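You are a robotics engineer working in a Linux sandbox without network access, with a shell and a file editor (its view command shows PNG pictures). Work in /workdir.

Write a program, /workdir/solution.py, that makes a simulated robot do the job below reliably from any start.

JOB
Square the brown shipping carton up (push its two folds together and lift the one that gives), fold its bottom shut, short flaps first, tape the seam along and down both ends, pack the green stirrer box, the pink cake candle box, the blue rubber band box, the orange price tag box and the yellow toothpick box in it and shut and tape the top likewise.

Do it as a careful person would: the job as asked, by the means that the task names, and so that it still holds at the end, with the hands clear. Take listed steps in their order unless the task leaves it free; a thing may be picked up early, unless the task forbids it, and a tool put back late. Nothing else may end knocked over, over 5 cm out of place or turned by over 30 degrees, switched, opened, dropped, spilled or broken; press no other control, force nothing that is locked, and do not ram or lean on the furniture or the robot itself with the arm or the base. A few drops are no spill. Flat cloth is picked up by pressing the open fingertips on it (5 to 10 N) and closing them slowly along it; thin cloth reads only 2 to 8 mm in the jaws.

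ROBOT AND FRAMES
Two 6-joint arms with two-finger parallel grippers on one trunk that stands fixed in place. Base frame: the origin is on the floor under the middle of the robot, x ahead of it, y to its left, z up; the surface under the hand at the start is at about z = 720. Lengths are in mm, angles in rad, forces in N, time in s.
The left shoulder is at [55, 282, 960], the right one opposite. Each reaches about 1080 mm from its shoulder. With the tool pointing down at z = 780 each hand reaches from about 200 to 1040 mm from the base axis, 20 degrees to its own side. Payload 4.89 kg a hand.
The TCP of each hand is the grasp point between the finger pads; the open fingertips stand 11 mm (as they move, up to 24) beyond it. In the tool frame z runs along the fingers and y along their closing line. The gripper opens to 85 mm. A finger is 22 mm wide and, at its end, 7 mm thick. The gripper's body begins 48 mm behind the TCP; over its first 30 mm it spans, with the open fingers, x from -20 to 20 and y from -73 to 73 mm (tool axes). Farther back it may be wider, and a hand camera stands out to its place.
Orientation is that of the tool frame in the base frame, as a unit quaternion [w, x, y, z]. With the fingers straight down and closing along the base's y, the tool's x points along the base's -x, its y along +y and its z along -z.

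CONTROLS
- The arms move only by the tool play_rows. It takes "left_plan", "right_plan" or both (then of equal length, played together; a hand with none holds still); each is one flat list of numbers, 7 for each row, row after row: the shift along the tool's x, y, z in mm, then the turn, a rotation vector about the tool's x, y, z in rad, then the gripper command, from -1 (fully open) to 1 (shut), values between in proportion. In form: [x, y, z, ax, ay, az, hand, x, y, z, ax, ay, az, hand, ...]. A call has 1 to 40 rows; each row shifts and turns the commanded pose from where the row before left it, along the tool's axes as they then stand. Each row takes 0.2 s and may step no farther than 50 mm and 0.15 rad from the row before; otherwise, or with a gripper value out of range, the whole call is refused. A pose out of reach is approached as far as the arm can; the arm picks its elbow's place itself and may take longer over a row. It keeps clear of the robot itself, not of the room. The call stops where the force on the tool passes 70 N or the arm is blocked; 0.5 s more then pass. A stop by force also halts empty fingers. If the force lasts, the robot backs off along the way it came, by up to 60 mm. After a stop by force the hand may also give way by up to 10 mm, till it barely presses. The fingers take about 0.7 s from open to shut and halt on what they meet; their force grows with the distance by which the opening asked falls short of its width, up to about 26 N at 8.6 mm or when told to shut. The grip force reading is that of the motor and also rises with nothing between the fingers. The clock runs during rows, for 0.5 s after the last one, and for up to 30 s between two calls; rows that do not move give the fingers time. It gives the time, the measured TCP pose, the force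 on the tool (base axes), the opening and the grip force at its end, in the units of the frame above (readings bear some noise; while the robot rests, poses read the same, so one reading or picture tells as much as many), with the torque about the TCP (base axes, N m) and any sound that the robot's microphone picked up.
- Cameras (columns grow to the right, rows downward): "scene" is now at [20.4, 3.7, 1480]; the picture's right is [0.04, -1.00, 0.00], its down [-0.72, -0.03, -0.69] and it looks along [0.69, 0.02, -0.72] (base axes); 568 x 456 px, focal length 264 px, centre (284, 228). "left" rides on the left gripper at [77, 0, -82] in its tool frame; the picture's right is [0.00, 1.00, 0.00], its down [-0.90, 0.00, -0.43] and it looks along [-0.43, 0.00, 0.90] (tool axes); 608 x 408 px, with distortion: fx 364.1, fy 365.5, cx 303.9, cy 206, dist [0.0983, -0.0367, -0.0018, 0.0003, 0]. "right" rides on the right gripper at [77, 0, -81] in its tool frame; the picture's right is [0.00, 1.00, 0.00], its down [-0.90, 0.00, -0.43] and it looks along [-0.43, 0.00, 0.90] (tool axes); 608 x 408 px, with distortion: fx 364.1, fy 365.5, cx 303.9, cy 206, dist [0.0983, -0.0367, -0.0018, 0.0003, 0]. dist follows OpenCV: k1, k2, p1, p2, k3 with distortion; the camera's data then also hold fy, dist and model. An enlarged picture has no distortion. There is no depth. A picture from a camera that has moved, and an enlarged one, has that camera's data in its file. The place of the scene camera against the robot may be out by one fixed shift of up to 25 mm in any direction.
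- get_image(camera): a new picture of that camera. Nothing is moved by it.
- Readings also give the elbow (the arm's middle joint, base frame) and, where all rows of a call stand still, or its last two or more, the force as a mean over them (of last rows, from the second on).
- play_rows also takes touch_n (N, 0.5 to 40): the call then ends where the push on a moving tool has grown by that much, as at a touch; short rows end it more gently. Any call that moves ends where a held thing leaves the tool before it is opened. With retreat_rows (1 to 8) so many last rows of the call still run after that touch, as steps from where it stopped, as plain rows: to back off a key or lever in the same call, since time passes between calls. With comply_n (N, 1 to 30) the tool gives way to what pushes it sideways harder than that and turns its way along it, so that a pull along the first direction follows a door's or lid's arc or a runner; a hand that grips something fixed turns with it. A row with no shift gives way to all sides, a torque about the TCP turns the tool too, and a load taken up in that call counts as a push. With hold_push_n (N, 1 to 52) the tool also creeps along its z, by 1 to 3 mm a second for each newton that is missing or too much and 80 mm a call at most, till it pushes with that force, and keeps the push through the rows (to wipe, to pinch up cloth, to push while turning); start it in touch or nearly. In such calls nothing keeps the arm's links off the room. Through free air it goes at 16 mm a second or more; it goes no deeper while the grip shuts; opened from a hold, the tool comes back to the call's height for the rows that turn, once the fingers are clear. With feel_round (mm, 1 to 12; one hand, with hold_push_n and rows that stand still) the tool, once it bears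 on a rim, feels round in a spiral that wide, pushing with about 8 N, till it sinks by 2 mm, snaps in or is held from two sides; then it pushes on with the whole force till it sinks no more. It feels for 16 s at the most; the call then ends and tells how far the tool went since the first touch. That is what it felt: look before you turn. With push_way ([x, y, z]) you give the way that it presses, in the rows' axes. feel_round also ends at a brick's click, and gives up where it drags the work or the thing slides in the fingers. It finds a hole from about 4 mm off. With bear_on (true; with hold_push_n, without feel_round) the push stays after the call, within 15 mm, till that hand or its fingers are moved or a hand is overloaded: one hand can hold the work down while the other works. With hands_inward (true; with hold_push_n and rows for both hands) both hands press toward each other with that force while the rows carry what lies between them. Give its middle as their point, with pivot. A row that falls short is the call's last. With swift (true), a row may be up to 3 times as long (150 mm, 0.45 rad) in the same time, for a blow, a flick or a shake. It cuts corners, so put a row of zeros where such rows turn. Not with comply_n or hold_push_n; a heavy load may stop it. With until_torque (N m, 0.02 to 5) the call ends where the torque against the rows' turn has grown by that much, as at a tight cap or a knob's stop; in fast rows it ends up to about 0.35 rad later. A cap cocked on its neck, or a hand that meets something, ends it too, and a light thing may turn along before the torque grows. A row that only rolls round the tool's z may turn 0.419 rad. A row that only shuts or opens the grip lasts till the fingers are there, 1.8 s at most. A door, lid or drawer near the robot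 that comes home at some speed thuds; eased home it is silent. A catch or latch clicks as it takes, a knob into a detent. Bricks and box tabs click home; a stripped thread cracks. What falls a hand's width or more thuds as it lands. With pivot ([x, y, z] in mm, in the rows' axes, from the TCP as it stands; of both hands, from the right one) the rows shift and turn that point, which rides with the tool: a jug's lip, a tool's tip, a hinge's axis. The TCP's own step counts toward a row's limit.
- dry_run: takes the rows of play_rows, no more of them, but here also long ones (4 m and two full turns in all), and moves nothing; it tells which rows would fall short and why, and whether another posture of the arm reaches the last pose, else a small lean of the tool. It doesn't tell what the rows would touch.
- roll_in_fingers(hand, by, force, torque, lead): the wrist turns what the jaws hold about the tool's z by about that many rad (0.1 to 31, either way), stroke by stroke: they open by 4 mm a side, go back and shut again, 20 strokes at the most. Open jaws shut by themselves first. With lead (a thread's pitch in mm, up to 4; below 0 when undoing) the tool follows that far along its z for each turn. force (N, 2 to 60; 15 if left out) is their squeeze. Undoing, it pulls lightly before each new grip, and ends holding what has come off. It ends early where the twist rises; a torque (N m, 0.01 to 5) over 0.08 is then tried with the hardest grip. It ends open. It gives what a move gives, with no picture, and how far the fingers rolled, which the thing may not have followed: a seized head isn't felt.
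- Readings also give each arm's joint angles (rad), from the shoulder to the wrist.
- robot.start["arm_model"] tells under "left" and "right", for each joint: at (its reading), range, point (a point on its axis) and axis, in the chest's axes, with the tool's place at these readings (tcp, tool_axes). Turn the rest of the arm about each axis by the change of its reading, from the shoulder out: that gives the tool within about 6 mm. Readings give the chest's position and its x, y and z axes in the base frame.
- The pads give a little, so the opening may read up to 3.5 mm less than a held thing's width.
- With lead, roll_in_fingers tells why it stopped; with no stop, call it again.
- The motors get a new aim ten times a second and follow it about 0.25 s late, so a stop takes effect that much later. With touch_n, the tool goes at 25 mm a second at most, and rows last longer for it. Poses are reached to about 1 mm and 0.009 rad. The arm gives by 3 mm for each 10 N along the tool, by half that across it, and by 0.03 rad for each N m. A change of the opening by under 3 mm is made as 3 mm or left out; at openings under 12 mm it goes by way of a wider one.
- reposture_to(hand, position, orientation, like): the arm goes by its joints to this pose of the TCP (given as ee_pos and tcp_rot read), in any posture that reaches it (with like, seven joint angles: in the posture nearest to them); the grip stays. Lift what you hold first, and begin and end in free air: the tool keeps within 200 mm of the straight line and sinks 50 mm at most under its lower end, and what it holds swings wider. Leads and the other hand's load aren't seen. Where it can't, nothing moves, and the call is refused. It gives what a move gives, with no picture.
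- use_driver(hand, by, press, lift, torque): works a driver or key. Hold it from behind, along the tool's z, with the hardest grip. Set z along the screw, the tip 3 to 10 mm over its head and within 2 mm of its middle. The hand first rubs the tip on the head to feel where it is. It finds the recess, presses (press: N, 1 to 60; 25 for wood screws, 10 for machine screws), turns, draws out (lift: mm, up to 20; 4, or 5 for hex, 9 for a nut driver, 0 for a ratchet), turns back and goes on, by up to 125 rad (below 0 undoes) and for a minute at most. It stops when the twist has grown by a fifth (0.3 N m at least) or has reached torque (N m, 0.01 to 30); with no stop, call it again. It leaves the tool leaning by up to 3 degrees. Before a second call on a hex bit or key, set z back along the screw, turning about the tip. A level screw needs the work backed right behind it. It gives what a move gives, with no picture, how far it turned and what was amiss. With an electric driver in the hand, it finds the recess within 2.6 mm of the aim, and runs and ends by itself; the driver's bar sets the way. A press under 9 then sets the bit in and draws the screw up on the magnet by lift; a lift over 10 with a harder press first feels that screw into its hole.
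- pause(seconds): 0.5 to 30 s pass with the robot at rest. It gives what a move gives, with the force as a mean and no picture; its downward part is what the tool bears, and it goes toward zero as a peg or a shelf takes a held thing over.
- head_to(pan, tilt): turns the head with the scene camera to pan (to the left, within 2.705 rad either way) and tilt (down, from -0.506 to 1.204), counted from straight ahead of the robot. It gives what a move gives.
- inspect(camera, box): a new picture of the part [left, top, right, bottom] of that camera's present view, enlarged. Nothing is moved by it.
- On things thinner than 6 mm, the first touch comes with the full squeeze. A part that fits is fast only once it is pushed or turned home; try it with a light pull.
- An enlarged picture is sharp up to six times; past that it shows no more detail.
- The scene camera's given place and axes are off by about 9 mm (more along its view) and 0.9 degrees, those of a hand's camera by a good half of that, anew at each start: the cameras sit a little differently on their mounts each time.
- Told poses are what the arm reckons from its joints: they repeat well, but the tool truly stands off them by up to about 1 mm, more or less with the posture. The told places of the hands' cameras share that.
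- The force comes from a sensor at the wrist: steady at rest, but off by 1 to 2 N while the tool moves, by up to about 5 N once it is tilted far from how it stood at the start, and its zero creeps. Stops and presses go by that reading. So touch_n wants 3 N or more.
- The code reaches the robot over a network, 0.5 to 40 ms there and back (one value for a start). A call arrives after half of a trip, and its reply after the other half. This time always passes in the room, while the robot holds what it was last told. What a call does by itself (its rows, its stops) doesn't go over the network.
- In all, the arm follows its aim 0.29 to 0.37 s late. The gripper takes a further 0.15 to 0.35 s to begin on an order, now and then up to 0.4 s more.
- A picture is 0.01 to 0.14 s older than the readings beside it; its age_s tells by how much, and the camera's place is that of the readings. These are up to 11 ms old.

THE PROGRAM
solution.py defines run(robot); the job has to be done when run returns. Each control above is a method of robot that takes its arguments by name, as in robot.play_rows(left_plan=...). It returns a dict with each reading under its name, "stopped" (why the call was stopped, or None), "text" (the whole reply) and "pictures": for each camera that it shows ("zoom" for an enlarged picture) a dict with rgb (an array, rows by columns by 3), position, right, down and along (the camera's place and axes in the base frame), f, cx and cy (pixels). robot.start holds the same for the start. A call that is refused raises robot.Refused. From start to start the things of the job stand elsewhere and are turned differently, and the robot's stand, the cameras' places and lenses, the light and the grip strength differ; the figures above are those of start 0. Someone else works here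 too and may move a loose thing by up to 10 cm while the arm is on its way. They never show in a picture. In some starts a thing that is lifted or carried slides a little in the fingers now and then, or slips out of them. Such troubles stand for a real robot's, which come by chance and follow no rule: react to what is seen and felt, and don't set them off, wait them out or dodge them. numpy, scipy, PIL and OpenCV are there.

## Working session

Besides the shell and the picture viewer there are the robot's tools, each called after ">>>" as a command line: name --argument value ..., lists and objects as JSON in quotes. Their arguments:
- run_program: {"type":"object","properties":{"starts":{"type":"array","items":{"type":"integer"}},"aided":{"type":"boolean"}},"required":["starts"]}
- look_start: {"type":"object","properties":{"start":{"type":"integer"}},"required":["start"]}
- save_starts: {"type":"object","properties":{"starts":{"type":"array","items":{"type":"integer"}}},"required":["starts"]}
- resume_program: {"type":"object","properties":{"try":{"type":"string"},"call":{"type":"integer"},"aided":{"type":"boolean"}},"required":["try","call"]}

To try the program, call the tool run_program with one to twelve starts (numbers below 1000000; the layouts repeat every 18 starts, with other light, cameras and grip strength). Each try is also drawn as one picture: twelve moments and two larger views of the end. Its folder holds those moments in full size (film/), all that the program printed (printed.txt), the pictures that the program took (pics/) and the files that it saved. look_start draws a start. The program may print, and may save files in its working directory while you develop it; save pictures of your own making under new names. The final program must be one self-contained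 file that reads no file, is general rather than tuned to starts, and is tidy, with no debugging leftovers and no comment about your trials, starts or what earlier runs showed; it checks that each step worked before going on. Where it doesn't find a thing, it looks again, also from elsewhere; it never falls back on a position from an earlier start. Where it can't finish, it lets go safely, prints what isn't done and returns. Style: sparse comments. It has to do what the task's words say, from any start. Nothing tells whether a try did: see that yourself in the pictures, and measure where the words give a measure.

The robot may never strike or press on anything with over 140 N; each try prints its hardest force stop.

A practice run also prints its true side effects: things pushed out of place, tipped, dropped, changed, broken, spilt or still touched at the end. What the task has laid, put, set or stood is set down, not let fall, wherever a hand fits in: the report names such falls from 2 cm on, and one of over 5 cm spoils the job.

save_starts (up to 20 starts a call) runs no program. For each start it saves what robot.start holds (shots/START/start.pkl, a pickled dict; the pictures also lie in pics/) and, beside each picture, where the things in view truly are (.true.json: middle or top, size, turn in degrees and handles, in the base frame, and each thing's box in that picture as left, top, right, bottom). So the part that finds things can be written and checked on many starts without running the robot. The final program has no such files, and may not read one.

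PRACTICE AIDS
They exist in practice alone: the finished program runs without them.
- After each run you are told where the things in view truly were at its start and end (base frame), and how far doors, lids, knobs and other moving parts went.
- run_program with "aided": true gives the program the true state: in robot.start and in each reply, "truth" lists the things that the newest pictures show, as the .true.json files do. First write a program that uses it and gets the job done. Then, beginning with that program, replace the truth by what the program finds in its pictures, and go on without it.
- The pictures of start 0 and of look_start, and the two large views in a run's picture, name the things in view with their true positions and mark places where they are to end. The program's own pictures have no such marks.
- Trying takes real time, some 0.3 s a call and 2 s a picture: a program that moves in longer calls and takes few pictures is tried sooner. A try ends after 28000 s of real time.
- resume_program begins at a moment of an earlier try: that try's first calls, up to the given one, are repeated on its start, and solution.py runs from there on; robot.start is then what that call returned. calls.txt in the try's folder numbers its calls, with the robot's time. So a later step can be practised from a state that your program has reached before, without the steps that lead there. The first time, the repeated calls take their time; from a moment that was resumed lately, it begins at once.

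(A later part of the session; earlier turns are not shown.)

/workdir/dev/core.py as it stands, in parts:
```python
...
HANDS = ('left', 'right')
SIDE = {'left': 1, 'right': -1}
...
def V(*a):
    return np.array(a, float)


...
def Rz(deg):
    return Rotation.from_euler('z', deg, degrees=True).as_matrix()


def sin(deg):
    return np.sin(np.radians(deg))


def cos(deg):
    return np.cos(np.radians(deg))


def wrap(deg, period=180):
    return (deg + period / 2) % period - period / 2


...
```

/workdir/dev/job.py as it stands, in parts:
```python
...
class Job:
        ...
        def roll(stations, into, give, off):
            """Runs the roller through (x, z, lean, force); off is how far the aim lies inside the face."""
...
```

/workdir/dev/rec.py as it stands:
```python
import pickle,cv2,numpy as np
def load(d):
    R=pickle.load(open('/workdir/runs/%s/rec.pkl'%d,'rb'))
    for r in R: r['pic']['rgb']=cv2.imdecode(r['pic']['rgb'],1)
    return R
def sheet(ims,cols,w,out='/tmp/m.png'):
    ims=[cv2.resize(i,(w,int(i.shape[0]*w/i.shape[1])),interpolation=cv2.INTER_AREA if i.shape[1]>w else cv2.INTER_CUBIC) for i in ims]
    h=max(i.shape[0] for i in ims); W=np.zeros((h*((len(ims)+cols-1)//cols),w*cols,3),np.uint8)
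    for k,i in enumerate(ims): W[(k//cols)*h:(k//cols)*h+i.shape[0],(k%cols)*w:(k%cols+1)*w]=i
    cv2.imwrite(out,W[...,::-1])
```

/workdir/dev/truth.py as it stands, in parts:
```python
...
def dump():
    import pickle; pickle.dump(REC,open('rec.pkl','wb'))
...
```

View /tmp/m.png

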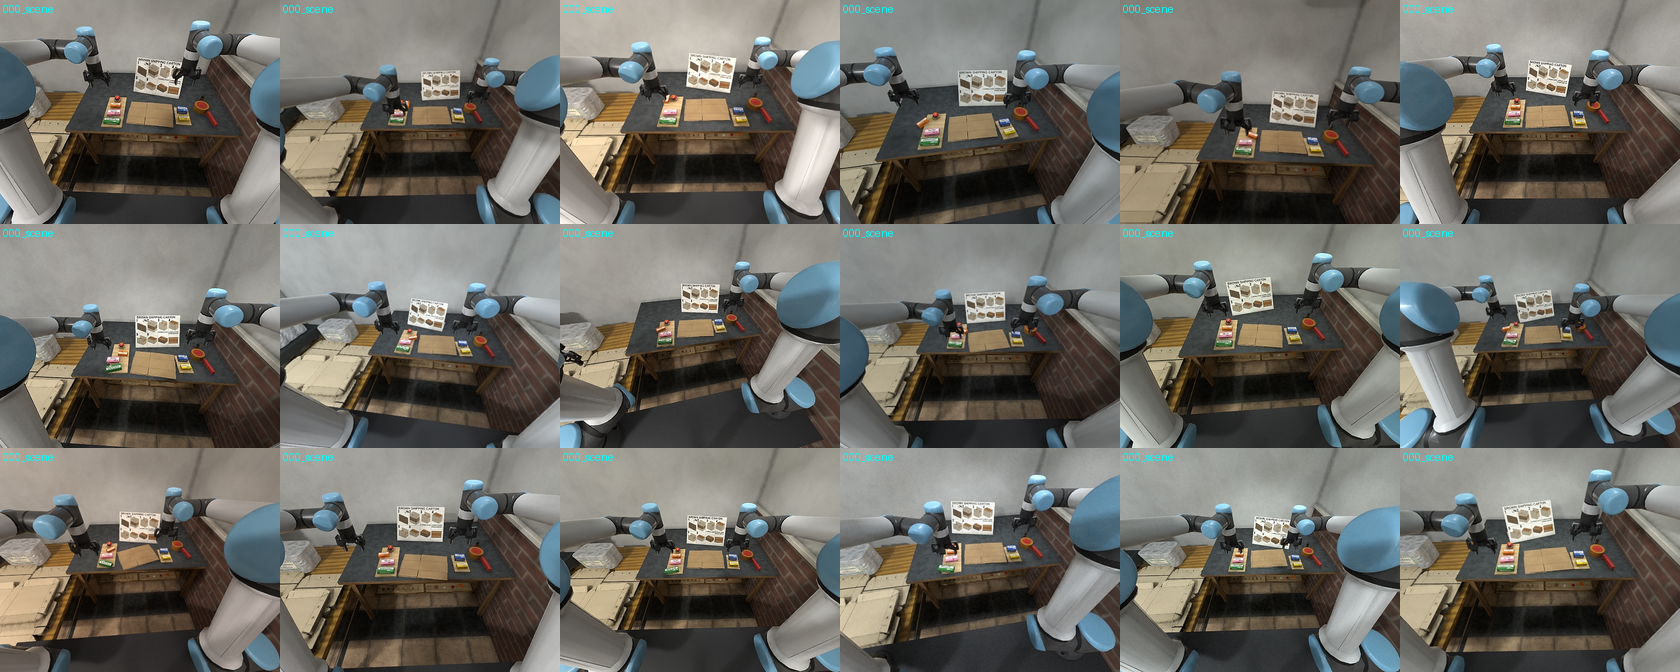

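```bash
cd /workdir; python3 - <<'E'
import json,glob,collections,cv2,numpy as np
from PIL import Image
S=collections.defaultdict(list)
for n in range(18):
    for f in glob.glob(f'shots/{n}/pics/*.true.json'):
        im=np.array(Image.open(f.replace('.true.json','.png')).convert('RGB'))
        hsv=cv2.cvtColor(np.float32(im)/255,cv2.COLOR_RGB2HSV)
        cam=f.split('_')[-1][0]
        for t in json.load(open(f))['things']:
            k=t['name']
            if 'box' not in t: 
                b=[v for kk,v in t.items() if 'box' in kk or 'pic' in kk]
                if not b: continue
                b=b[0]
            else: b=t['box']
            l,tp,r,bt=map(int,b); P=hsv[max(tp,0):bt,max(l,0):r].reshape(-1,3)
            if len(P)<60: continue
            if k.endswith('box') or 'gun' in k or 'board' in k or k.endswith('left wall'):
                c=P[:,1]*P[:,2]; Q=P[c>=np.percentile(c,75 if k.endswith('box') or 'gun' in k else 50)]
                h=Q[:,0].copy()
                if 'pink' in k or 'gun' in k or 'orange' in k: h=(h+90)%360-90
                S[k[:6]+cam].append([np.median(h),np.median(Q[:,1]),np.median(Q[:,2])])
np.set_printoptions(precision=2,suppress=True,linewidth=200)
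for k in sorted(S):
    a=np.array(S[k]); print(k,len(a),'H',np.percentile(a[:,0],[0,15,50,85,100]).round(),'S',np.percentile(a[:,1],[0,15,50,100]),'V',np.percentile(a[:,2],[0,15,50,100]))
E
```

```text
blue rr 18 H [218. 218. 218. 219. 220.] S [0.64 0.69 0.71 0.74] V [0.59 0.6  0.73 0.83]
blue rs 18 H [218. 219. 220. 221. 222.] S [0.36 0.51 0.56 0.63] V [0.51 0.55 0.57 0.69]
brown l 10 H [29. 33. 34. 36. 37.] S [0.35 0.39 0.41 0.43] V [0.59 0.64 0.76 0.86]
brown r 10 H [34. 34. 35. 36. 36.] S [0.35 0.37 0.39 0.44] V [0.66 0.68 0.72 0.84]
brown s 10 H [31. 34. 36. 37. 38.] S [0.37 0.38 0.4  0.47] V [0.61 0.64 0.69 0.75]
green l 17 H [ 39.  71. 123. 125. 128.] S [0.34 0.38 0.5  0.54] V [0.4  0.53 0.57 0.72]
green s 18 H [ 35. 101. 118. 124. 127.] S [0.37 0.4  0.45 0.5 ] V [0.43 0.46 0.49 0.65]
long gl 15 H [32. 34. 36. 38. 39.] S [0.36 0.37 0.38 0.43] V [0.65 0.72 0.82 0.89]
long gr 7 H [34. 36. 37. 39. 40.] S [0.29 0.34 0.35 0.4 ] V [0.3  0.3  0.65 0.77]
long gs 15 H [35. 36. 37. 39. 40.] S [0.32 0.33 0.38 0.4 ] V [0.57 0.64 0.71 0.84]
orangel 17 H [26. 26. 27. 29. 30.] S [0.71 0.74 0.78 0.83] V [0.73 0.87 0.93 0.98]
oranger 3 H [24. 26. 29. 32. 33.] S [0.42 0.5  0.69 0.82] V [0.65 0.67 0.7  0.94]
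oranges 18 H [22. 23. 25. 27. 28.] S [0.63 0.69 0.75 0.83] V [0.6  0.63 0.76 0.86]
pink cl 17 H [-26. -21. -17. -14.  25.] S [0.27 0.3  0.33 0.37] V [0.78 0.87 0.96 1.  ]
pink cs 18 H [-22. -18. -14. -11.  -7.] S [0.3  0.31 0.32 0.37] V [0.72 0.78 0.84 0.96]
red tar 7 H [3. 4. 4. 4. 5.] S [0.69 0.7  0.72 0.75] V [0.56 0.59 0.68 0.76]
red tas 7 H [ 7.  8. 12. 13. 15.] S [0.71 0.71 0.73 0.75] V [0.51 0.53 0.58 0.63]
short r 18 H [36. 39. 41. 43. 44.] S [0.34 0.39 0.41 0.51] V [0.61 0.65 0.73 0.82]
short s 18 H [37. 39. 41. 44. 46.] S [0.38 0.4  0.43 0.47] V [0.56 0.59 0.62 0.71]
yellowr 18 H [47. 49. 51. 52. 54.] S [0.69 0.71 0.75 0.8 ] V [0.71 0.79 0.89 1.  ]
yellows 18 H [45. 47. 49. 50. 51.] S [0.65 0.68 0.71 0.79] V [0.66 0.69 0.77 0.92]
```

```bash
cd /workdir; cat > dev/sight.py <<'E'


# ---------------------------------------------------------------- pictures

class View:
    """A picture, its camera, and the correction (mm, mrad) of that camera's mount."""

    def __init__(self, picture, fix):
        self.picture, self.fix = picture, fix
        rgb = np.float32(picture['rgb']) / 255
        self.lab, self.hsv = cv2.cvtColor(rgb, cv2.COLOR_RGB2Lab), cv2.cvtColor(rgb, cv2.COLOR_RGB2HSV)
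        self.size = V(*rgb.shape[1::-1])
        self.focal, self.centre = V(picture['f'], picture.get('fy', picture['f'])), V(picture['cx'], picture['cy']) - 0.5
        self.lens = V(*picture['dist']) if picture.get('dist') is not None else np.zeros(5)
        self.told = np.array([picture[k] for k in ('right', 'down', 'along')], float).T

    @property
    def eye(self):
        return self.picture['position'] + self.told @ self.fix[:3]

    @property
    def axes(self):
        return self.told @ Rotation.from_rotvec(self.fix[3:] / 1000).as_matrix()

    def project(self, points):
        x, y, z = np.moveaxis((points - self.eye) @ self.axes, -1, 0)
        x, y = x / np.maximum(z, 1), y / np.maximum(z, 1)
        k1, k2, p1, p2, k3 = self.lens
        r2 = np.minimum(x * x + y * y, 1.5)
        k = 1 + r2 * (k1 + r2 * (k2 + r2 * k3))
        bent = x * k + 2 * p1 * x * y + p2 * (r2 + 2 * x * x), y * k + p1 * (r2 + 2 * y * y) + 2 * p2 * x * y
        return np.stack(bent, -1) * self.focal + self.centre

    def rays(self, pixels):
        flat = cv2.undistortPoints(((pixels - self.centre) / self.focal).reshape(-1, 1, 2), np.eye(3), self.lens)[:, 0]
        return np.c_[flat, np.ones(len(flat))] @ self.axes.T

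    def back(self, pixels, level, axis=2):
        rays = self.rays(pixels)
        return self.eye + rays * ((level - self.eye[axis]) / rays[:, axis])[:, None]

    def inside(self, pixels, margin=2):
        return np.all((pixels > margin) & (pixels < self.size - 1 - margin), -1)

    def scale(self, point):
        """Pixels to the millimetre."""
        return self.focal[0] / ((point - self.eye) @ self.axes[:, 2])

    def mask(self, colour):
        hue, spread, saturation, value = COLOURS[colour]
        h, s, v = np.moveaxis(self.hsv, -1, 0)
        return np.uint8((abs(wrap(h - hue, 360)) < spread) & (s > saturation) & (v > value))

    def sample(self, image, pixels):
        grid = np.float32(pixels).reshape(len(pixels), -1, 2)
        return cv2.remap(image, grid, None, cv2.INTER_LINEAR).reshape(pixels.shape[:-1] + image.shape[2:])

    def blobs(self, colour, z, least):
        """Pixels of each patch of this colour that covers at least so many square millimetres at height z."""
        mask = cv2.morphologyEx(self.mask(colour), cv2.MORPH_OPEN, np.ones((2, 2), np.uint8))
        count, labels, stats, middles = cv2.connectedComponentsWithStats(cv2.dilate(mask, np.ones((5, 5), np.uint8)))
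        found = []
        for i in np.argsort(-stats[:, 4]):
            if i and stats[i, 4] > 40 and self.rays(middles[i])[0, 2] < -0.1:
                pixels = np.argwhere((labels == i) & (mask > 0))[:, ::-1] - 0.5
                if len(pixels) > least * self.scale(self.back(middles[i], z)[0]) ** 2:
                    found.append(pixels)
        return found


# A shape is a list of blocks, each (middle, axes, half size).

def block(middle, axes, size):
    return middle, axes, V(*size) / 2


def corners(shape):
    signs = np.array(np.meshgrid(*[(-1, 1)] * 3)).reshape(3, -1).T
    return np.vstack([middle + (signs * half) @ axes.T for middle, axes, half in shape])


def hidden(points, eye, shape):
    covered = np.zeros(len(points), bool)
    for middle, axes, half in shape:
        start, way = np.linalg.solve(axes, (points - middle).T).T, np.linalg.solve(axes, (eye - points).T).T
        ends = (np.array([0.3 - half, half - 0.3])[:, None] - start) / (way + 1e-9)
        covered |= np.maximum(ends.min(0).max(1), 0) < ends.max(0).min(1)
    return covered


class Outline:
    """Points on the edges of a shape as one view shows them."""

    def __init__(self, view, shape, creases, behind=(), spacing=5.):
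        self.view, rows = view, []
        for i, (middle, axes, half) in enumerate(shape):
            eye = np.linalg.solve(axes, view.eye - middle)
            for k in np.flatnonzero(half > 10):
                a, b = (k + 1) % 3, (k + 2) % 3
                for sa, sb in ((1, 1), (1, -1), (-1, 1), (-1, -1)):
                    if int(sa * eye[a] > half[a]) + int(sb * eye[b] > half[b]) in ((1, 2) if creases else (1,)):
                        t = np.linspace(-1, 1, int(2 * half[k] / spacing) + 2)[1:-1]
                        row = np.zeros((len(t), 5))
                        row[:, k], row[:, a], row[:, b], row[:, 3], row[:, 4] = t, sa, sb, i, k
                        rows.append(row)
        rows = np.vstack(rows)
        self.local, self.block = rows[:, :3], rows[:, 3].astype(int)
        points = self.points(shape)
        self.pixels = view.project(points)
        along = view.project(points + np.array([s[1].T for s in shape])[self.block, rows[:, 4].astype(int)]) - self.pixels
        self.across = along[:, ::-1] * V(1, -1) / (np.linalg.norm(along, axis=1, keepdims=True) + 1e-9)
        self.scale = view.scale(shape[0][0])
        self.keep(view.inside(self.pixels) & ~hidden(points, view.eye, list(shape) + list(behind)))

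    def keep(self, which):
        self.local, self.block, self.pixels, self.across = (a[which] for a in (self.local, self.block, self.pixels, self.across))

    def points(self, shape):
        middles, axes, halves = (np.array(part)[self.block] for part in zip(*shape))
        return middles + np.einsum('nij,nj->ni', axes, self.local * halves)

    def steps(self, pixels, reach):
        """How sharply the colour changes across the edges, at half pixels to either side of these places."""
        offsets = np.arange(-reach - 1, reach + 1.1, 0.5)
        grid = pixels[:, None, None] + offsets[:, None, None] * self.across[:, None, None]
        grid = grid + V(-2, -1, 0, 1, 2)[:, None] * (self.across[:, ::-1] * V(1, -1))[:, None, None]
        colour = self.view.sample(self.view.lab, grid).mean(2)
        return offsets[2:-2], np.linalg.norm(colour[:, 4:] - colour[:, :-4], axis=2)

    def snap(self, reach):
        """Moves the points onto the picture's edges within reach (mm) and drops those that find none."""
        self.asked = len(self.pixels)
        if not self.asked:
            return self
        reach = max(1.5, round(reach * self.scale))
        offsets, steps = self.steps(self.pixels, reach + 1)
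        peaks = (steps[:, 1:-1] >= steps[:, :-2]) & (steps[:, 1:-1] > steps[:, 2:])
        worth = peaks * np.minimum(steps[:, 1:-1], 25) * np.exp(-0.5 * (offsets[1:-1] / reach) ** 2)
        best, n = worth.argmax(1) + 1, np.arange(len(steps))
        before, at, after = steps[n, best - 1], steps[n, best], steps[n, best + 1]
        shift = offsets[best] + 0.25 * (after - before) / np.maximum(2 * at - before - after, 1e-3)
        self.pixels = self.pixels + shift[:, None] * self.across
        self.keep(worth.max(1) > 3)
        return self

    def misses(self, shape):
        return np.sum((self.view.project(self.points(shape)) - self.pixels) * self.across, 1)


def search(model, x, views, span, turn, creases=True, step=3.):
    """Tries the model (x, y, yaw, ...) on a grid of places and turns; returns where its edges show best."""
    x, best = V(*x), (-1, x)
    shifts = np.array(np.meshgrid(*[np.arange(-s, s + 0.1, step) for s in np.broadcast_to(span, 2)])).reshape(2, -1).T
    maps = []
    for view in views:
        soft = cv2.GaussianBlur(view.lab, (0, 0), max(0.8, 0.4 * step * view.scale(model(x)[0][0])))
        du, dv = cv2.Sobel(soft, -1, 1, 0), cv2.Sobel(soft, -1, 0, 1)
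        sharp = np.array([np.linalg.norm(du * cos(t) + dv * sin(t), axis=2) for t in range(0, 180, 15)])
        maps.append(np.tanh(sharp / 20) - np.tanh(np.roll(sharp, 6, 0) / 20) / 2)
    for yaw in np.linspace(-turn, turn, int(turn / 1.5) * 2 + 1):
        trial = x + np.r_[0, 0, yaw, np.zeros(len(x) - 3)]
        shape, score = model(trial), np.zeros(len(shifts))
        for view, sharp in zip(views, maps):
            line = Outline(view, shape, creases, spacing=10.)
            way = np.int32(np.round(np.degrees(np.arctan2(*line.across.T[::-1])) / 15)) % 12
            pixels = view.project(line.points(shape) + np.c_[shifts, np.zeros(len(shifts))][:, None])
            u, v = np.moveaxis(np.int32(np.clip(pixels + 0.5, 0, view.size - 1)), -1, 0)
            score += (sharp[way, v, u] * view.inside(pixels)).sum(1)
        trial[:2] += shifts[score.argmax()]
        best = max(best, (score.max(), trial), key=lambda b: b[0])
    return best[1]


def solve(misses, x, prior, spread):
    residual = lambda p: np.r_[misses(prior + p * spread), p]
    return prior + spread * least_squares(residual, (x - prior) / spread, loss='soft_l1', f_scale=0.5, max_nfev=25).x


def fit(model, x, spread, views, creases=True, behind=(), reaches=(4, 3, 2, 1.5)):
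    """Draws the model onto the pictures' edges; returns its figures and the share of its edges that were found."""
    prior = x = V(*x)
    for reach in reaches:
        lines = [Outline(view, model(x), creases, behind).snap(reach) for view in views]
        misses = lambda p: np.concatenate([line.misses(shape) for shape in [model(p)] for line in lines])
        x = solve(misses, x, prior, V(*spread))
    found = sum(np.sum(abs(line.misses(model(x))) < max(1, 1.2 * line.scale)) for line in lines)
    return x, found / max(20, sum(line.asked for line in lines))
E
cat > dev/draw.py <<'E'
def draw(view,shape,creases=True,s=2,behind=()):
    im=cv2.resize(view.picture['rgb'],None,fx=s,fy=s,interpolation=cv2.INTER_CUBIC)
    L=Outline(view,shape,creases,behind)
    for p in L.pixels: cv2.circle(im,tuple(int(v) for v in np.round((p+.5)*s-.5)),1,(0,255,255),-1)
    return im
def crop(view,im,shape,m=25,s=2):
    uv=view.project(corners(shape))*s; a=np.maximum(uv.min(0)-m,0).astype(int); b=(uv.max(0)+m).astype(int)
    return im[a[1]:b[1],a[0]:b[0]]
E
cat > /tmp/t1.py <<'E'
import sys; sys.path.insert(0,'/workdir/dev')
from rec import *
for f in ('core','sight','draw'): exec(open('/workdir/dev/%s.py'%f).read())
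np.set_printoptions(precision=1, suppress=True, linewidth=200)
COLOURS={'wood':(38,14,0.22,0.35)}
ims=[]
for d in ('027_start0','027_start4','027_start15'):
    A=load(d); v=View(A[0]['pic'],np.zeros(6))
    X,Y=np.meshgrid(np.arange(450,1150,2.),np.arange(-750,500,2.),indexing='ij')
    uv=v.project(np.dstack([X,Y,X*0+728]))
    ims+=[v.sample(v.picture['rgb'],uv)[::-1,::-1],np.dstack([v.sample(v.mask('wood')*255,uv)]*3)[::-1,::-1]]
sheet(ims,2,625)
E
python3 /tmp/t1.py
```

```text
(no output)
```

View /tmp/m.png

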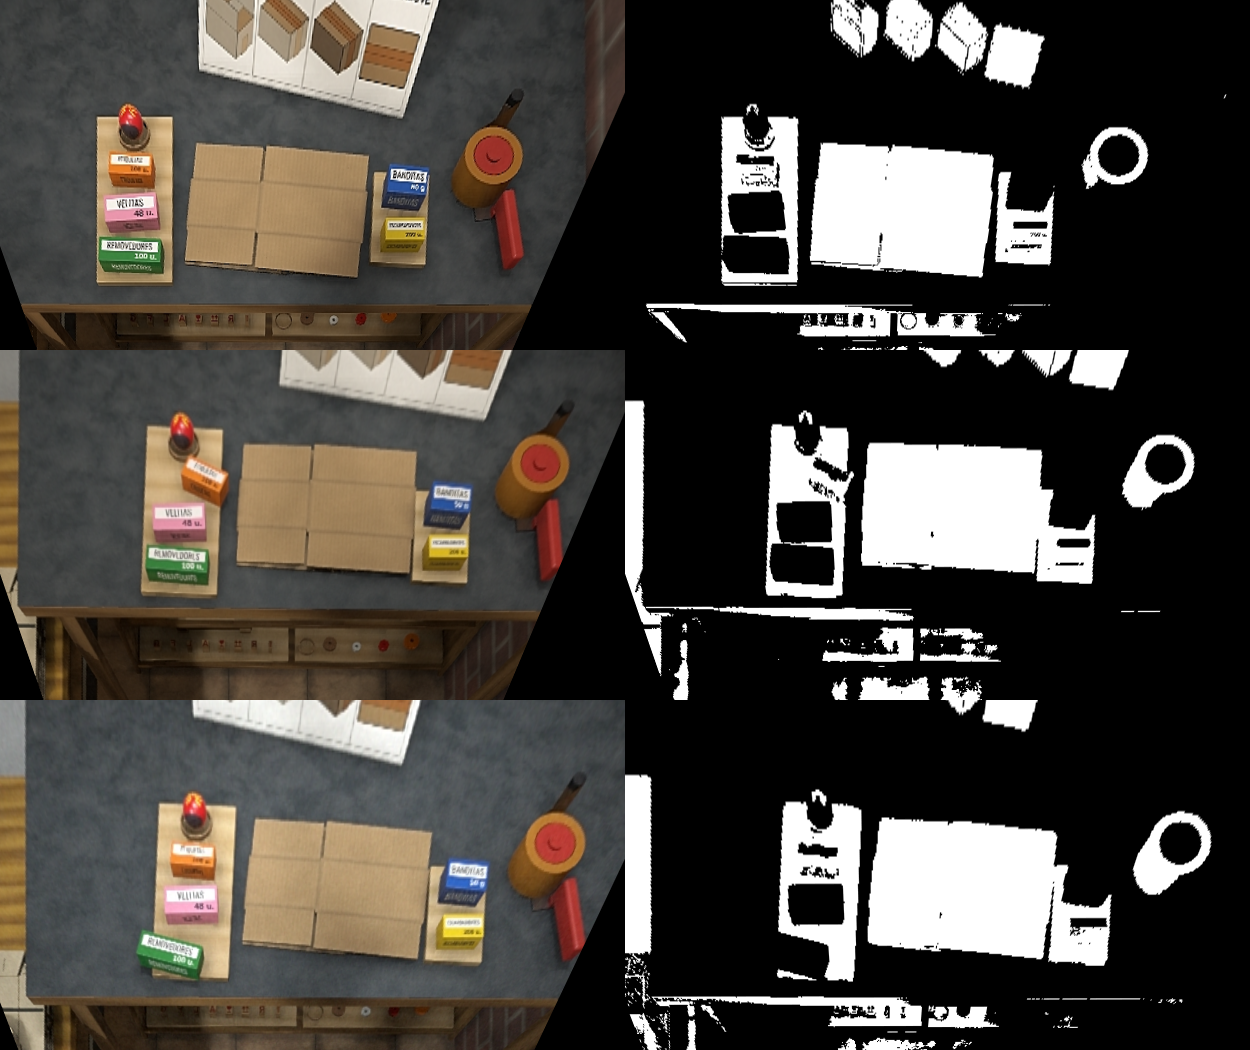

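```bash
cd /workdir; cat > /tmp/cal.py <<'E'
TABLE=720.
# hue, its spread, least saturation, least value
COLOURS = {'wood': (38, 14, 0.22, 0.35), 'green': (128, 38, 0.25, 0.12), 'pink': (338, 24, 0.17, 0.35), 'blue': (220, 14, 0.42, 0.14),
           'orange': (24, 9, 0.62, 0.3), 'yellow': (51, 9, 0.58, 0.28), 'red': (2, 12, 0.55, 0.22), 'tape': (32, 8, 0.6, 0.12)}
GOODS = {'green': (118, 45, 30), 'pink': (100, 50, 26), 'blue': (75, 52, 34),
         'orange': (82, 40, 28), 'yellow': (75, 42, 30)}
BOARDS={'left':(330,150,12),'right':(180,110,12)}
FLAT=(242,353,7)
def slab(size):
    return lambda x: [block(V(x[0], x[1], TABLE + size[2] / 2), Rz(x[2]), size)]

class Plan:
    """A map of the table as one view shows it."""
    CELL = 4.
    def __init__(self, view, z):
        self.places = np.dstack(np.meshgrid(np.arange(420, 1200, self.CELL), np.arange(-760, 560, self.CELL), [z], indexing='ij'))
        pixels = view.project(self.places)
        self.cover = lambda *colours: view.sample(np.float32(np.max([view.mask(c) for c in colours], 0)), pixels)
    def rectangle(self, cover, size, turn):
        """Finds the rectangle and rubs it out of the cover."""
        def margin(offsets, yaw):
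            return np.max(abs(offsets @ Rz(yaw)[:2, :2]) - V(*size[:2]) / 2, -1)
        n = int(np.hypot(*size[:2]) / 2 / self.CELL) + 6
        offsets, best = np.moveaxis(np.mgrid[-n:n + 1, -n:n + 1], 0, -1) * self.CELL, (-1, None)
        for yaw in range(-turn, turn + 1, 3):
            out = margin(offsets, yaw)
            body, rim, ring = out < 0, (out < 0) & (out > -16), (out > 0) & (out < 12)
            score = cv2.filter2D(cover, -1, np.float32((body / body.sum() + rim / rim.sum()) / 2 - ring / ring.sum() / 2), borderType=cv2.BORDER_CONSTANT)
            if score.max() > best[0]:
                best = score.max(), V(*self.places.reshape(-1, 3)[score.argmax(), :2], yaw)
        cover[margin(self.places[..., :2] - best[1][:2], best[1][2]) < 3] = 0
        return best

def calibrate(fix, sightings, guesses):
    cams=list(fix)
    def boards(x):
        for i,c in enumerate(cams): fix[c][:]=x[6*i:6*i+6]
        return {h: slab(BOARDS[h])(x[18+3*i:21+3*i]) for i,h in enumerate(HANDS)}
    lines=[]; start={}
    for h,v in sightings:
        model=slab(BOARDS[h])
        x=search(model,guesses[h],[v],45,6,False)
        x,share=fit(model,x,(10,10,3),[v],False)
        print(h,x,'%.2f'%share)
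        lines.append(Outline(v,model(x),False).snap(2)); start[h]=x
    prior=np.r_[np.zeros(18),start['left'],start['right']]; x=prior
    spread=np.r_[[15]*3,[12]*3,([4]*3+[7]*3)*2,[50,50,10]*2]
    for reach in (2,1.5,1.5):
        x=solve(lambda p:np.concatenate([l.misses(s[h]) for s in [boards(p)] for l,(h,v) in zip(lines,sightings)]),x,prior,spread)
        s=boards(x)
        lines=[Outline(v,s[h],False).snap(reach) for h,v in sightings]
    print('rms',np.array([np.median(abs(l.misses(s[h])))*10 for l,(h,v) in zip(lines,sightings)]))
    return x
E
cat > /tmp/t2.py <<'E'
import sys,time; sys.path.insert(0,'/workdir/dev')
from rec import *
for f in ('core','sight','draw'): exec(open('/workdir/dev/%s.py'%f).read())
exec(open('/tmp/cal.py').read())
np.set_printoptions(precision=1, suppress=True, linewidth=200)
ims=[]; FIX={}
for d in ('027_start0','027_start4','027_start15'):
    t0=time.time()
    A=load(d); fix={c:np.zeros(6) for c in ('scene','left','right')}
    W=lambda r:View(r['pic'],fix[r['cam']])
    v=W(A[0]); P=Plan(v,728)
    wood=P.cover('wood'); s,flat=P.rectangle(wood,FLAT,45); print('flat',s,flat)
    cover=np.maximum(wood,P.cover('green','pink','blue','yellow')); G={}
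    for h in HANDS: s,G[h]=P.rectangle(cover,BOARDS[h],21); print(h,s,G[h])
    S=[(h,v) for h in HANDS]+[(r['cam'],W(r)) for r in A[:10] if r['cam']!='scene']
    x=calibrate(fix,S,G); print(fix,x[18:],time.time()-t0); FIX[d]=fix
    for r in A[:12]:
        for t in r['truth']:
            if 'board' in t['name']: print(t['name'],t['centre'],t['yaw'])
    if d=='027_start4':
      for h,v in S:
        sh=slab(BOARDS[h])(x[18:21] if h=='left' else x[21:]); ims.append(crop(v,draw(v,sh,False),sh))
pickle.dump(FIX,open('/tmp/fix.pkl','wb'))
sheet(ims,4,400)
E
python3 /tmp/t2.py
```

```text
flat 0.8705798 [732. -56.  -6.]
left 0.76021737 [748. 228.   0.]
right 0.7069358 [ 708. -300.   -3.]
left [754.7 229.6  -0.1] 0.88
right [ 717.5 -301.    -3. ] 0.84
left [756.3 226.7   0.5] 0.99
left [755.2 226.9   0.5] 0.98
right [ 708.2 -302.6   -3.3] 0.47
left [753.6 215.1   0.6] 0.94
right [ 711.3 -307.3   -3.1] 0.50
rms [4.2 2.7 0.7 1.1 1.7 6.  2.6]
{'scene': array([ 18.5,  30.7,   1.9,  27.1, -10.7,   1.6]), 'left': array([-5.1, -4.8, -2.6,  3.6,  0.2,  1.8]), 'right': array([  1.4,   1.9,  -5.6, -12.1,  -5.5,   3.2])} [ 748.6  221.8    0.5  712.9 -304.    -3.4] 5.880017518997192
short goods board [713.0, -304.0, 726.0] -93.0
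short goods board [713.0, -304.0, 726.0] -93.0
short goods board [713.0, -304.0, 726.0] -93.0
short goods board [713.0, -304.0, 726.0] -93.0
short goods board [713.0, -304.0, 726.0] -93.0
long goods board [750.0, 222.0, 730.0] -90.0
short goods board [713.0, -304.0, 726.0] -93.0
long goods board [750.0, 222.0, 730.0] -90.0
short goods board [713.0, -304.0, 726.0] -93.0
long goods board [750.0, 222.0, 730.0] -90.0
short goods board [713.0, -304.0, 726.0] -93.0
long goods board [750.0, 222.0, 730.0] -90.0
short goods board [713.0, -304.0, 726.0] -93.0
long goods board [750.0, 222.0, 730.0] -90.0
flat 0.83640695 [ 836. -152.   -3.]
left 0.7090008 [824. 136.  -3.]
right 0.7304914 [956. 504.   0.]
left [825.5 134.8  -2.2] 0.95
right [946.7 521.9  -0.5] 0.73
left [839.5 113.6  -1.8] 0.82
right [911. 459.  -6.] 0.00
left [835.1 118.5  -1.4] 0.54
right [911. 459.  -6.] 0.00
left [836.6 116.2  -1.8] 0.76
right [911. 459.  -6.] 0.00
rms [0.6 1.4 4.6 nan 3.3 nan 3.8 nan]
{'scene': array([  6.3, -12.5,   0.4,  -2.7,  11.6, -21.7]), 'left': array([-2.9,  3.3,  3.8, 14.2,  6.9,  3.3]), 'right': array([-0.,  0., -0.,  0., -0.,  0.])} [835.  117.2  -1.7 942.9 501.7  -0.1] 6.418922185897827
short goods board [787.0, -398.0, 726.0] -92.0
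long goods board [834.0, 118.0, 730.0] -92.0
short goods board [787.0, -398.0, 726.0] -92.0
long goods board [834.0, 118.0, 730.0] -92.0
short goods board [787.0, -398.0, 726.0] -92.0
long goods board [834.0, 118.0, 730.0] -92.0
short goods board [787.0, -398.0, 726.0] -92.0
long goods board [834.0, 118.0, 730.0] -92.0
short goods board [787.0, -398.0, 726.0] -92.0
long goods board [834.0, 118.0, 730.0] -92.0
flat 0.77202916 [ 772. -172.   -6.]
left 0.65986085 [776. 108.  -3.]
right 0.86297995 [908. 504.   0.]
left [767.5 110.9  -2.5] 0.91
right [884.3 507.6   0.4] 0.73
left [754.5 120.6  -2.7] 0.67
right [863. 459.  -6.] 0.00
left [752.1 117.5  -2.3] 0.69
right [863. 459.  -6.] 0.00
left [749.8 107.4  -1.5] 0.48
right [863. 459.  -6.] 0.00
rms [1.1 1.2 3.4 nan 1.7 nan 7.3 nan]
{'scene': array([ 11.4,  17.7,  -0.9,   1.7, -12.4,   2.6]), 'left': array([-6.8,  2.2, -7.5, 14.6,  0.1, -0. ]), 'right': array([ 0., -0., -0.,  0.,  0., -0.])} [746.2 111.2  -2.2 863.5 506.8   0.7] 4.671025276184082
short goods board [703.0, -401.0, 726.0] -92.0
long goods board [747.0, 112.0, 730.0] -92.0
short goods board [703.0, -401.0, 726.0] -92.0
long goods board [747.0, 112.0, 730.0] -92.0
short goods board [703.0, -401.0, 726.0] -92.0
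long goods board [747.0, 112.0, 730.0] -92.0
short goods board [703.0, -401.0, 726.0] -92.0
long goods board [747.0, 112.0, 730.0] -92.0
short goods board [703.0, -401.0, 726.0] -92.0
long goods board [747.0, 112.0, 730.0] -92.0
numpy/_core/fromnumeric.py:3860: RuntimeWarning: Mean of empty slice.
  return _methods._mean(a, axis=axis, dtype=dtype,
numpy/_core/_methods.py:144: RuntimeWarning: invalid value encountered in scalar divide
  ret = ret.dtype.type(ret / rcount)
Traceback (most recent call last):
  File "/tmp/t2.py", line 24, in <module>
    sheet(ims,4,400)
    ~~~~~^^^^^^^^^^^
  File "/workdir/dev/rec.py", line 7, in sheet
    ims=[cv2.resize(i,(w,int(i.shape[0]*w/i.shape[1])),interpolation=cv2.INTER_AREA if i.shape[1]>w else cv2.INTER_CUBIC) for i in ims]
                             ~~~~~~~~~~~~^~~~~~~~~~~
ZeroDivisionError: division by zero
```

View /tmp/m.png

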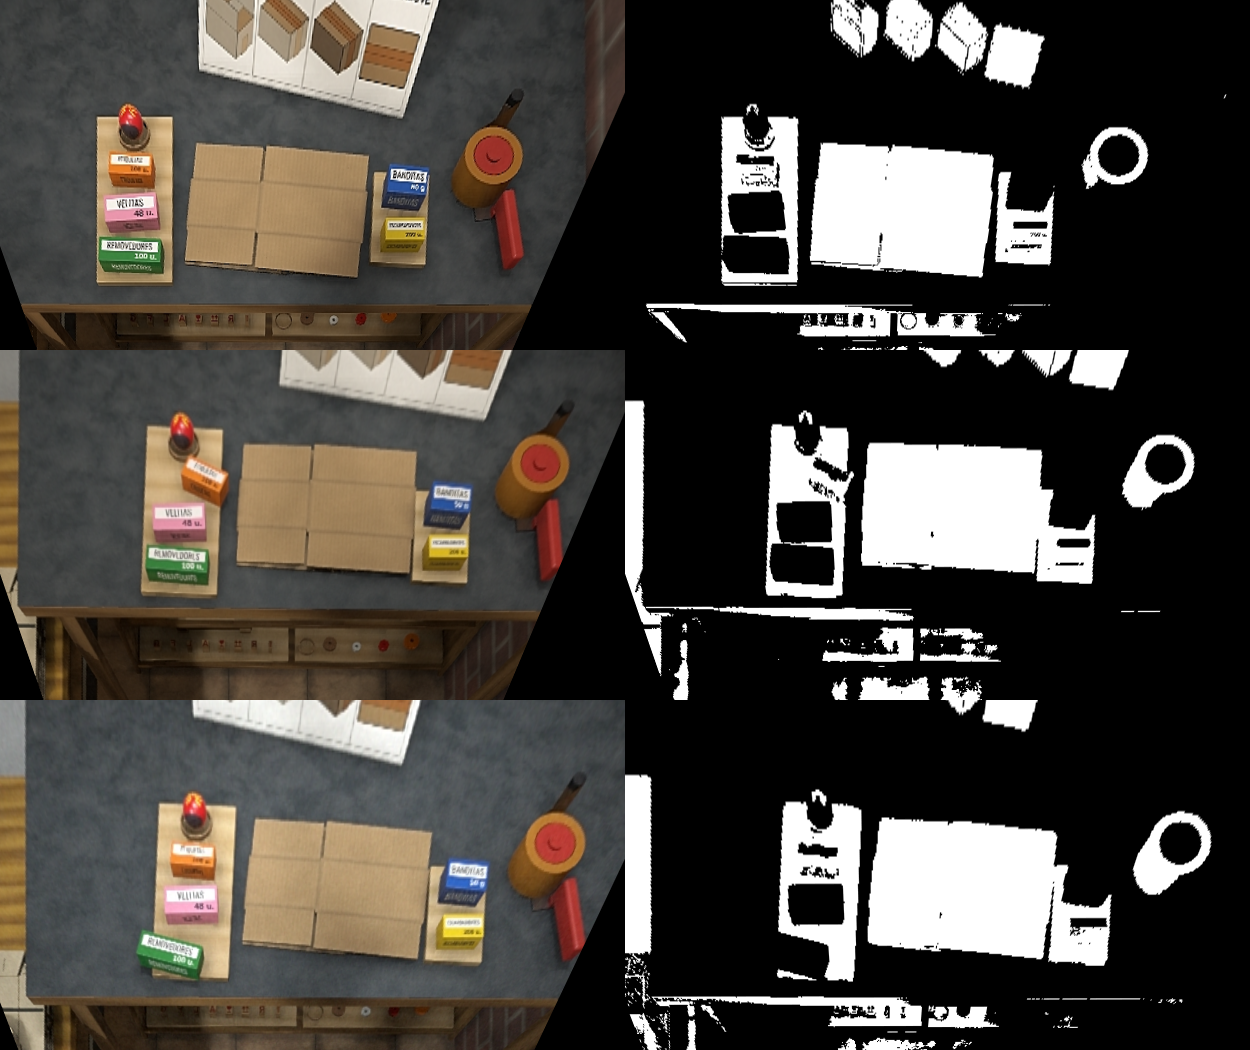

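```bash
cd /workdir; python3 - <<'E'
s=open('/tmp/cal.py').read()
s=s.replace("return lambda x: [block(V(x[0], x[1], TABLE + size[2] / 2), Rz(x[2]), size)]","return lambda x: [block(V(x[0], x[1], TABLE + size[2] / 2 + sum(x[3:])), Rz(x[2]), size)]")
s=s.replace("x,share=fit(model,x,(10,10,3),[v],False)","x,share=fit(model,np.r_[x,0],(15,15,3,10),[v],False,reaches=(6,4,3,2))").replace("start[h]=x","start[h]=x[:3]")
open('/tmp/cal.py','w').write(s)
s=open('/tmp/t2.py').read()
s=s.replace("P.rectangle(cover,BOARDS[h],21)","P.rectangle(cover*(abs(P.places[...,1]-flat[1]-SIDE[h]*300)<180),BOARDS[h],21)")
s=s.replace("""    for r in A[:12]:
        for t in r['truth']:
            if 'board' in t['name']: print(t['name'],t['centre'],t['yaw'])""","""    print({t['name']:(t['centre'],t['yaw']) for r in A[:12] for t in r['truth'] if 'board' in t['name']})""")
open('/tmp/t2.py','w').write(s)
E
python3 /tmp/t2.py
```

```text
flat 0.8705798 [732. -56.  -6.]
left 0.76021737 [748. 228.   0.]
right 0.7069358 [ 708. -300.   -3.]
left [765.2 234.   -0.1 -14.5] 0.98
right [ 733.9 -308.6   -2.7  -19.3] 0.94
left [756.2 226.8   0.5   1.2] 1.00
left [755.2 226.7   0.5   0.8] 0.98
right [ 709.3 -303.4   -3.1   -7.5] 0.91
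left [753.6 215.1   0.6   0. ] 0.94
right [ 712.7 -307.2   -3.1   -7.1] 1.00
rms [4.3 2.7 0.6 1.1 1.6 5.9 2.4]
{'scene': array([ 18.3,  31.6,   2. ,  28. , -10.5,   1.6]), 'left': array([-5.2, -4.7, -2.5,  3.8,  0.3,  1.5]), 'right': array([  0.9,   1.2,  -5.7, -14.3,  -4.2,   3.6])} [ 748.6  221.8    0.5  712.9 -304.    -3.4] 5.582058668136597
{'short goods board': ([713.0, -304.0, 726.0], -93.0), 'long goods board': ([750.0, 222.0, 730.0], -90.0)}
flat 0.83640695 [ 836. -152.   -3.]
left 0.7090008 [824. 136.  -3.]
right 0.7109708 [ 772. -384.   -3.]
left [827.8 135.3  -2.2  -2.5] 0.94
right [ 813.1 -402.7   -2.6  -35.2] 0.95
left [838.5 115.6  -1.9   5.9] 0.93
right [ 798.6 -395.6   -3.2  -15.8] 0.99
left [835.1 117.3  -1.8   6.4] 0.93
right [ 793.4 -393.1   -3.1   -9.2] 0.93
left [836.5 116.2  -1.8   0.3] 0.76
right [ 782.6 -391.8   -2.9  -10.1] 1.00
rms [0.7 2.2 4.3 5.4 1.2 1.8 2.9 3.2]
{'scene': array([16.3,  1.1,  6.6,  6.4,  0. ,  5.2]), 'left': array([-0.5, -2.4,  5.4,  3.2,  3.5, 10.1]), 'right': array([ -4.9,   1.3, -11.7,   7.7,   0.1,   7.7])} [ 834.6  118.2   -2.3  787.  -398.    -3.4] 5.941356182098389
{'short goods board': ([787.0, -398.0, 726.0], -92.0), 'long goods board': ([834.0, 118.0, 730.0], -92.0)}
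flat 0.77202916 [ 772. -172.   -6.]
left 0.65986085 [776. 108.  -3.]
right 0.6534417 [ 708. -412.   -3.]
left [759.8 109.7  -2.5   8.4] 0.94
right [ 731.4 -419.9   -3.5  -10.8] 0.95
left [755.8 116.8  -2.5  -7.3] 0.66
right [ 711.1 -398.8   -2.5   -8.2] 1.00
left [752.6 117.8  -2.1  -3.5] 0.91
right [ 709.5 -396.9   -2.5   -3.7] 0.93
left [753.9 104.1  -2.2  -7.5] 0.84
right [ 701.7 -392.6   -2.4   -5.5] 1.00
rms [1.9 1.9 3.4 3.9 1.8 2.  7.6 2.5]
{'scene': array([ 12.9,  21.3,   5.6,   5.4, -14.4,   0.5]), 'left': array([-7.2,  2.7, -7.6, 15.6,  0.9, -1. ]), 'right': array([-1.9, -3.3, -7.5,  0.6, -0.1,  6.3])} [ 746.3  111.1   -2.1  703.2 -398.9   -2.8] 5.703509569168091
{'short goods board': ([703.0, -401.0, 726.0], -92.0), 'long goods board': ([747.0, 112.0, 730.0], -92.0)}
```

View /tmp/m.png

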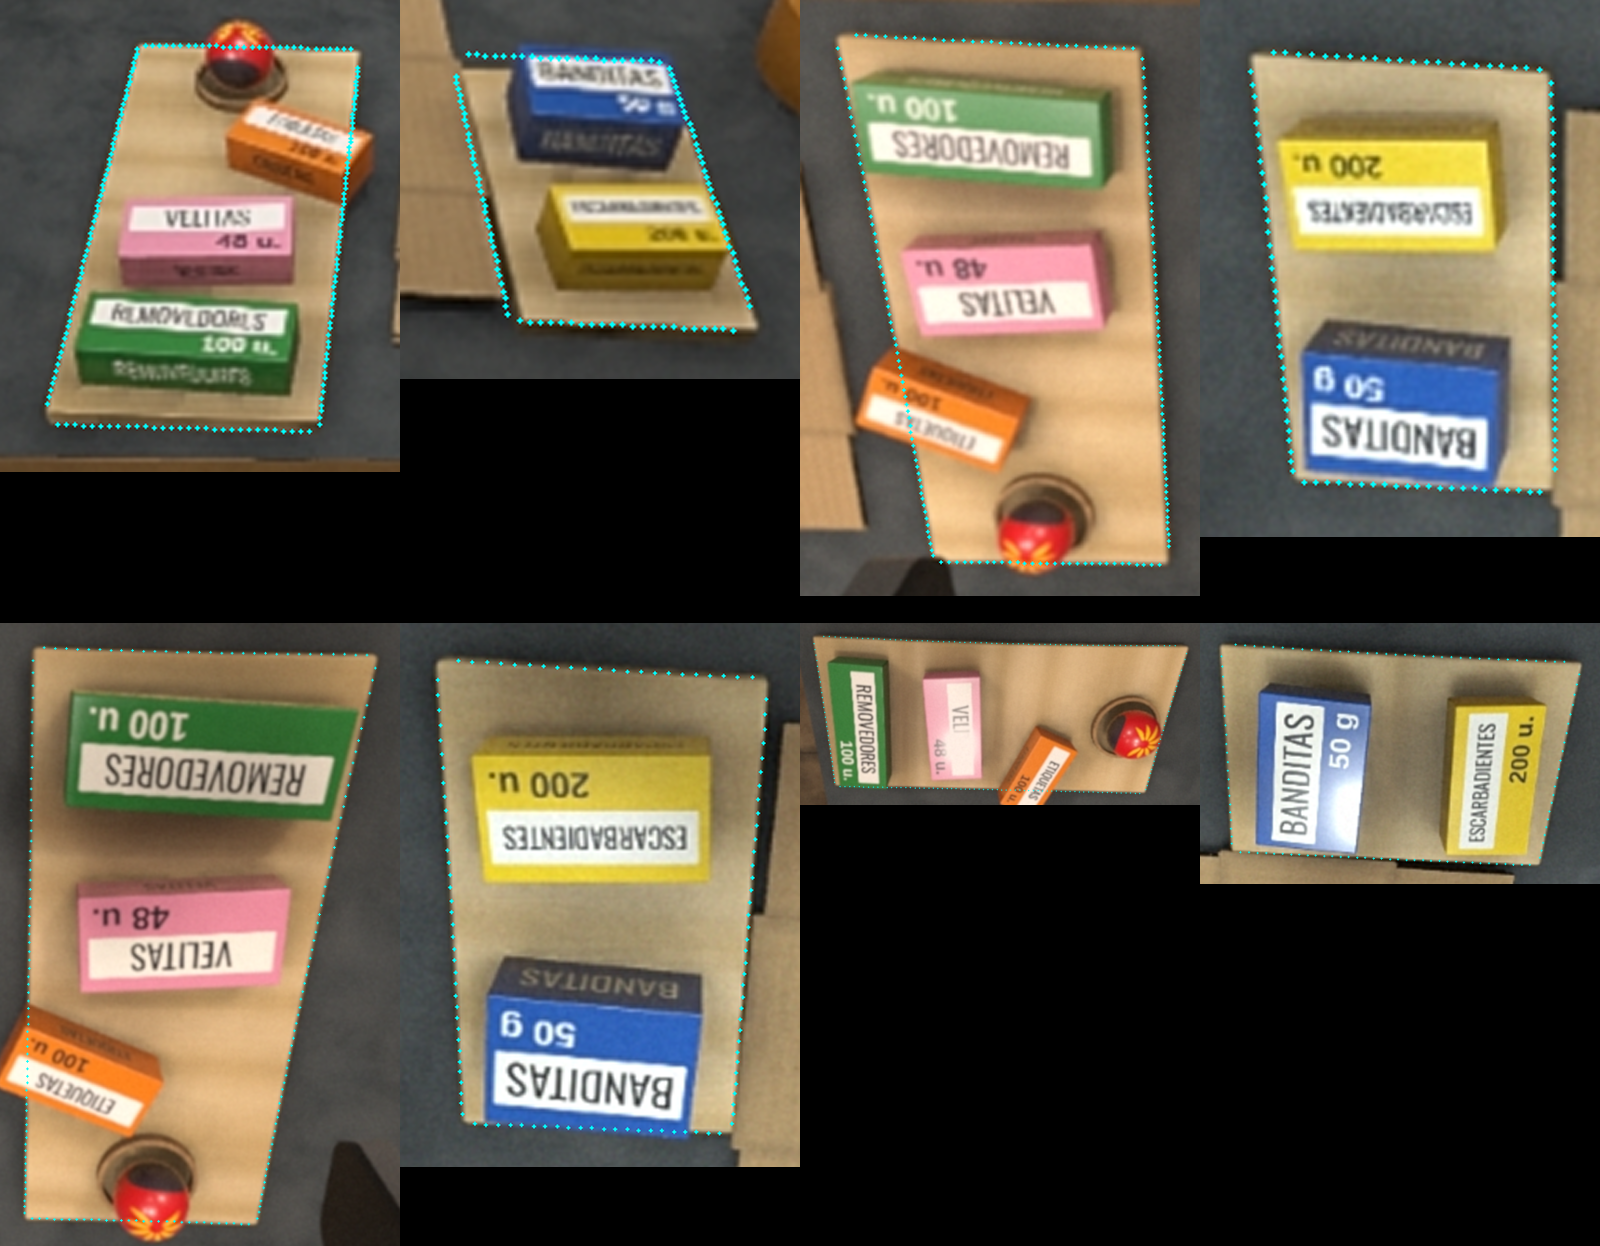

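```bash
cd /workdir; cat > /tmp/t3.py <<'E'
import sys,time; sys.path.insert(0,'/workdir/dev')
from rec import *
for f in ('core','sight','draw'): exec(open('/workdir/dev/%s.py'%f).read())
exec(open('/tmp/cal.py').read())
np.set_printoptions(precision=1, suppress=True, linewidth=200)
A=load('027_start0'); FIX=pickle.load(open('/tmp/fix.pkl','rb'))['027_start0']
ims=[]
for i,h,x in ((5,'right',(713,-304,-3.3)),(7,'right',(713,-304,-3.3)),(9,'right',(713,-304,-3.3)),(53,'right',(713,-304,-3.3))):
    v=View(A[i]['pic'],FIX[A[i]['cam']]); sh=slab(BOARDS[h])(x)
    im=cv2.resize(v.picture['rgb'],None,fx=5,fy=5,interpolation=cv2.INTER_CUBIC)
    for p in Outline(v,sh,True,spacing=15).pixels: cv2.circle(im,tuple(int(q) for q in np.round((p+.5)*5-.5)),1,(0,255,255),-1)
    ims.append(crop(v,im,sh,30,5))
sheet(ims,2,800)
E
python3 /tmp/t3.py
```

```text
(no output)
```

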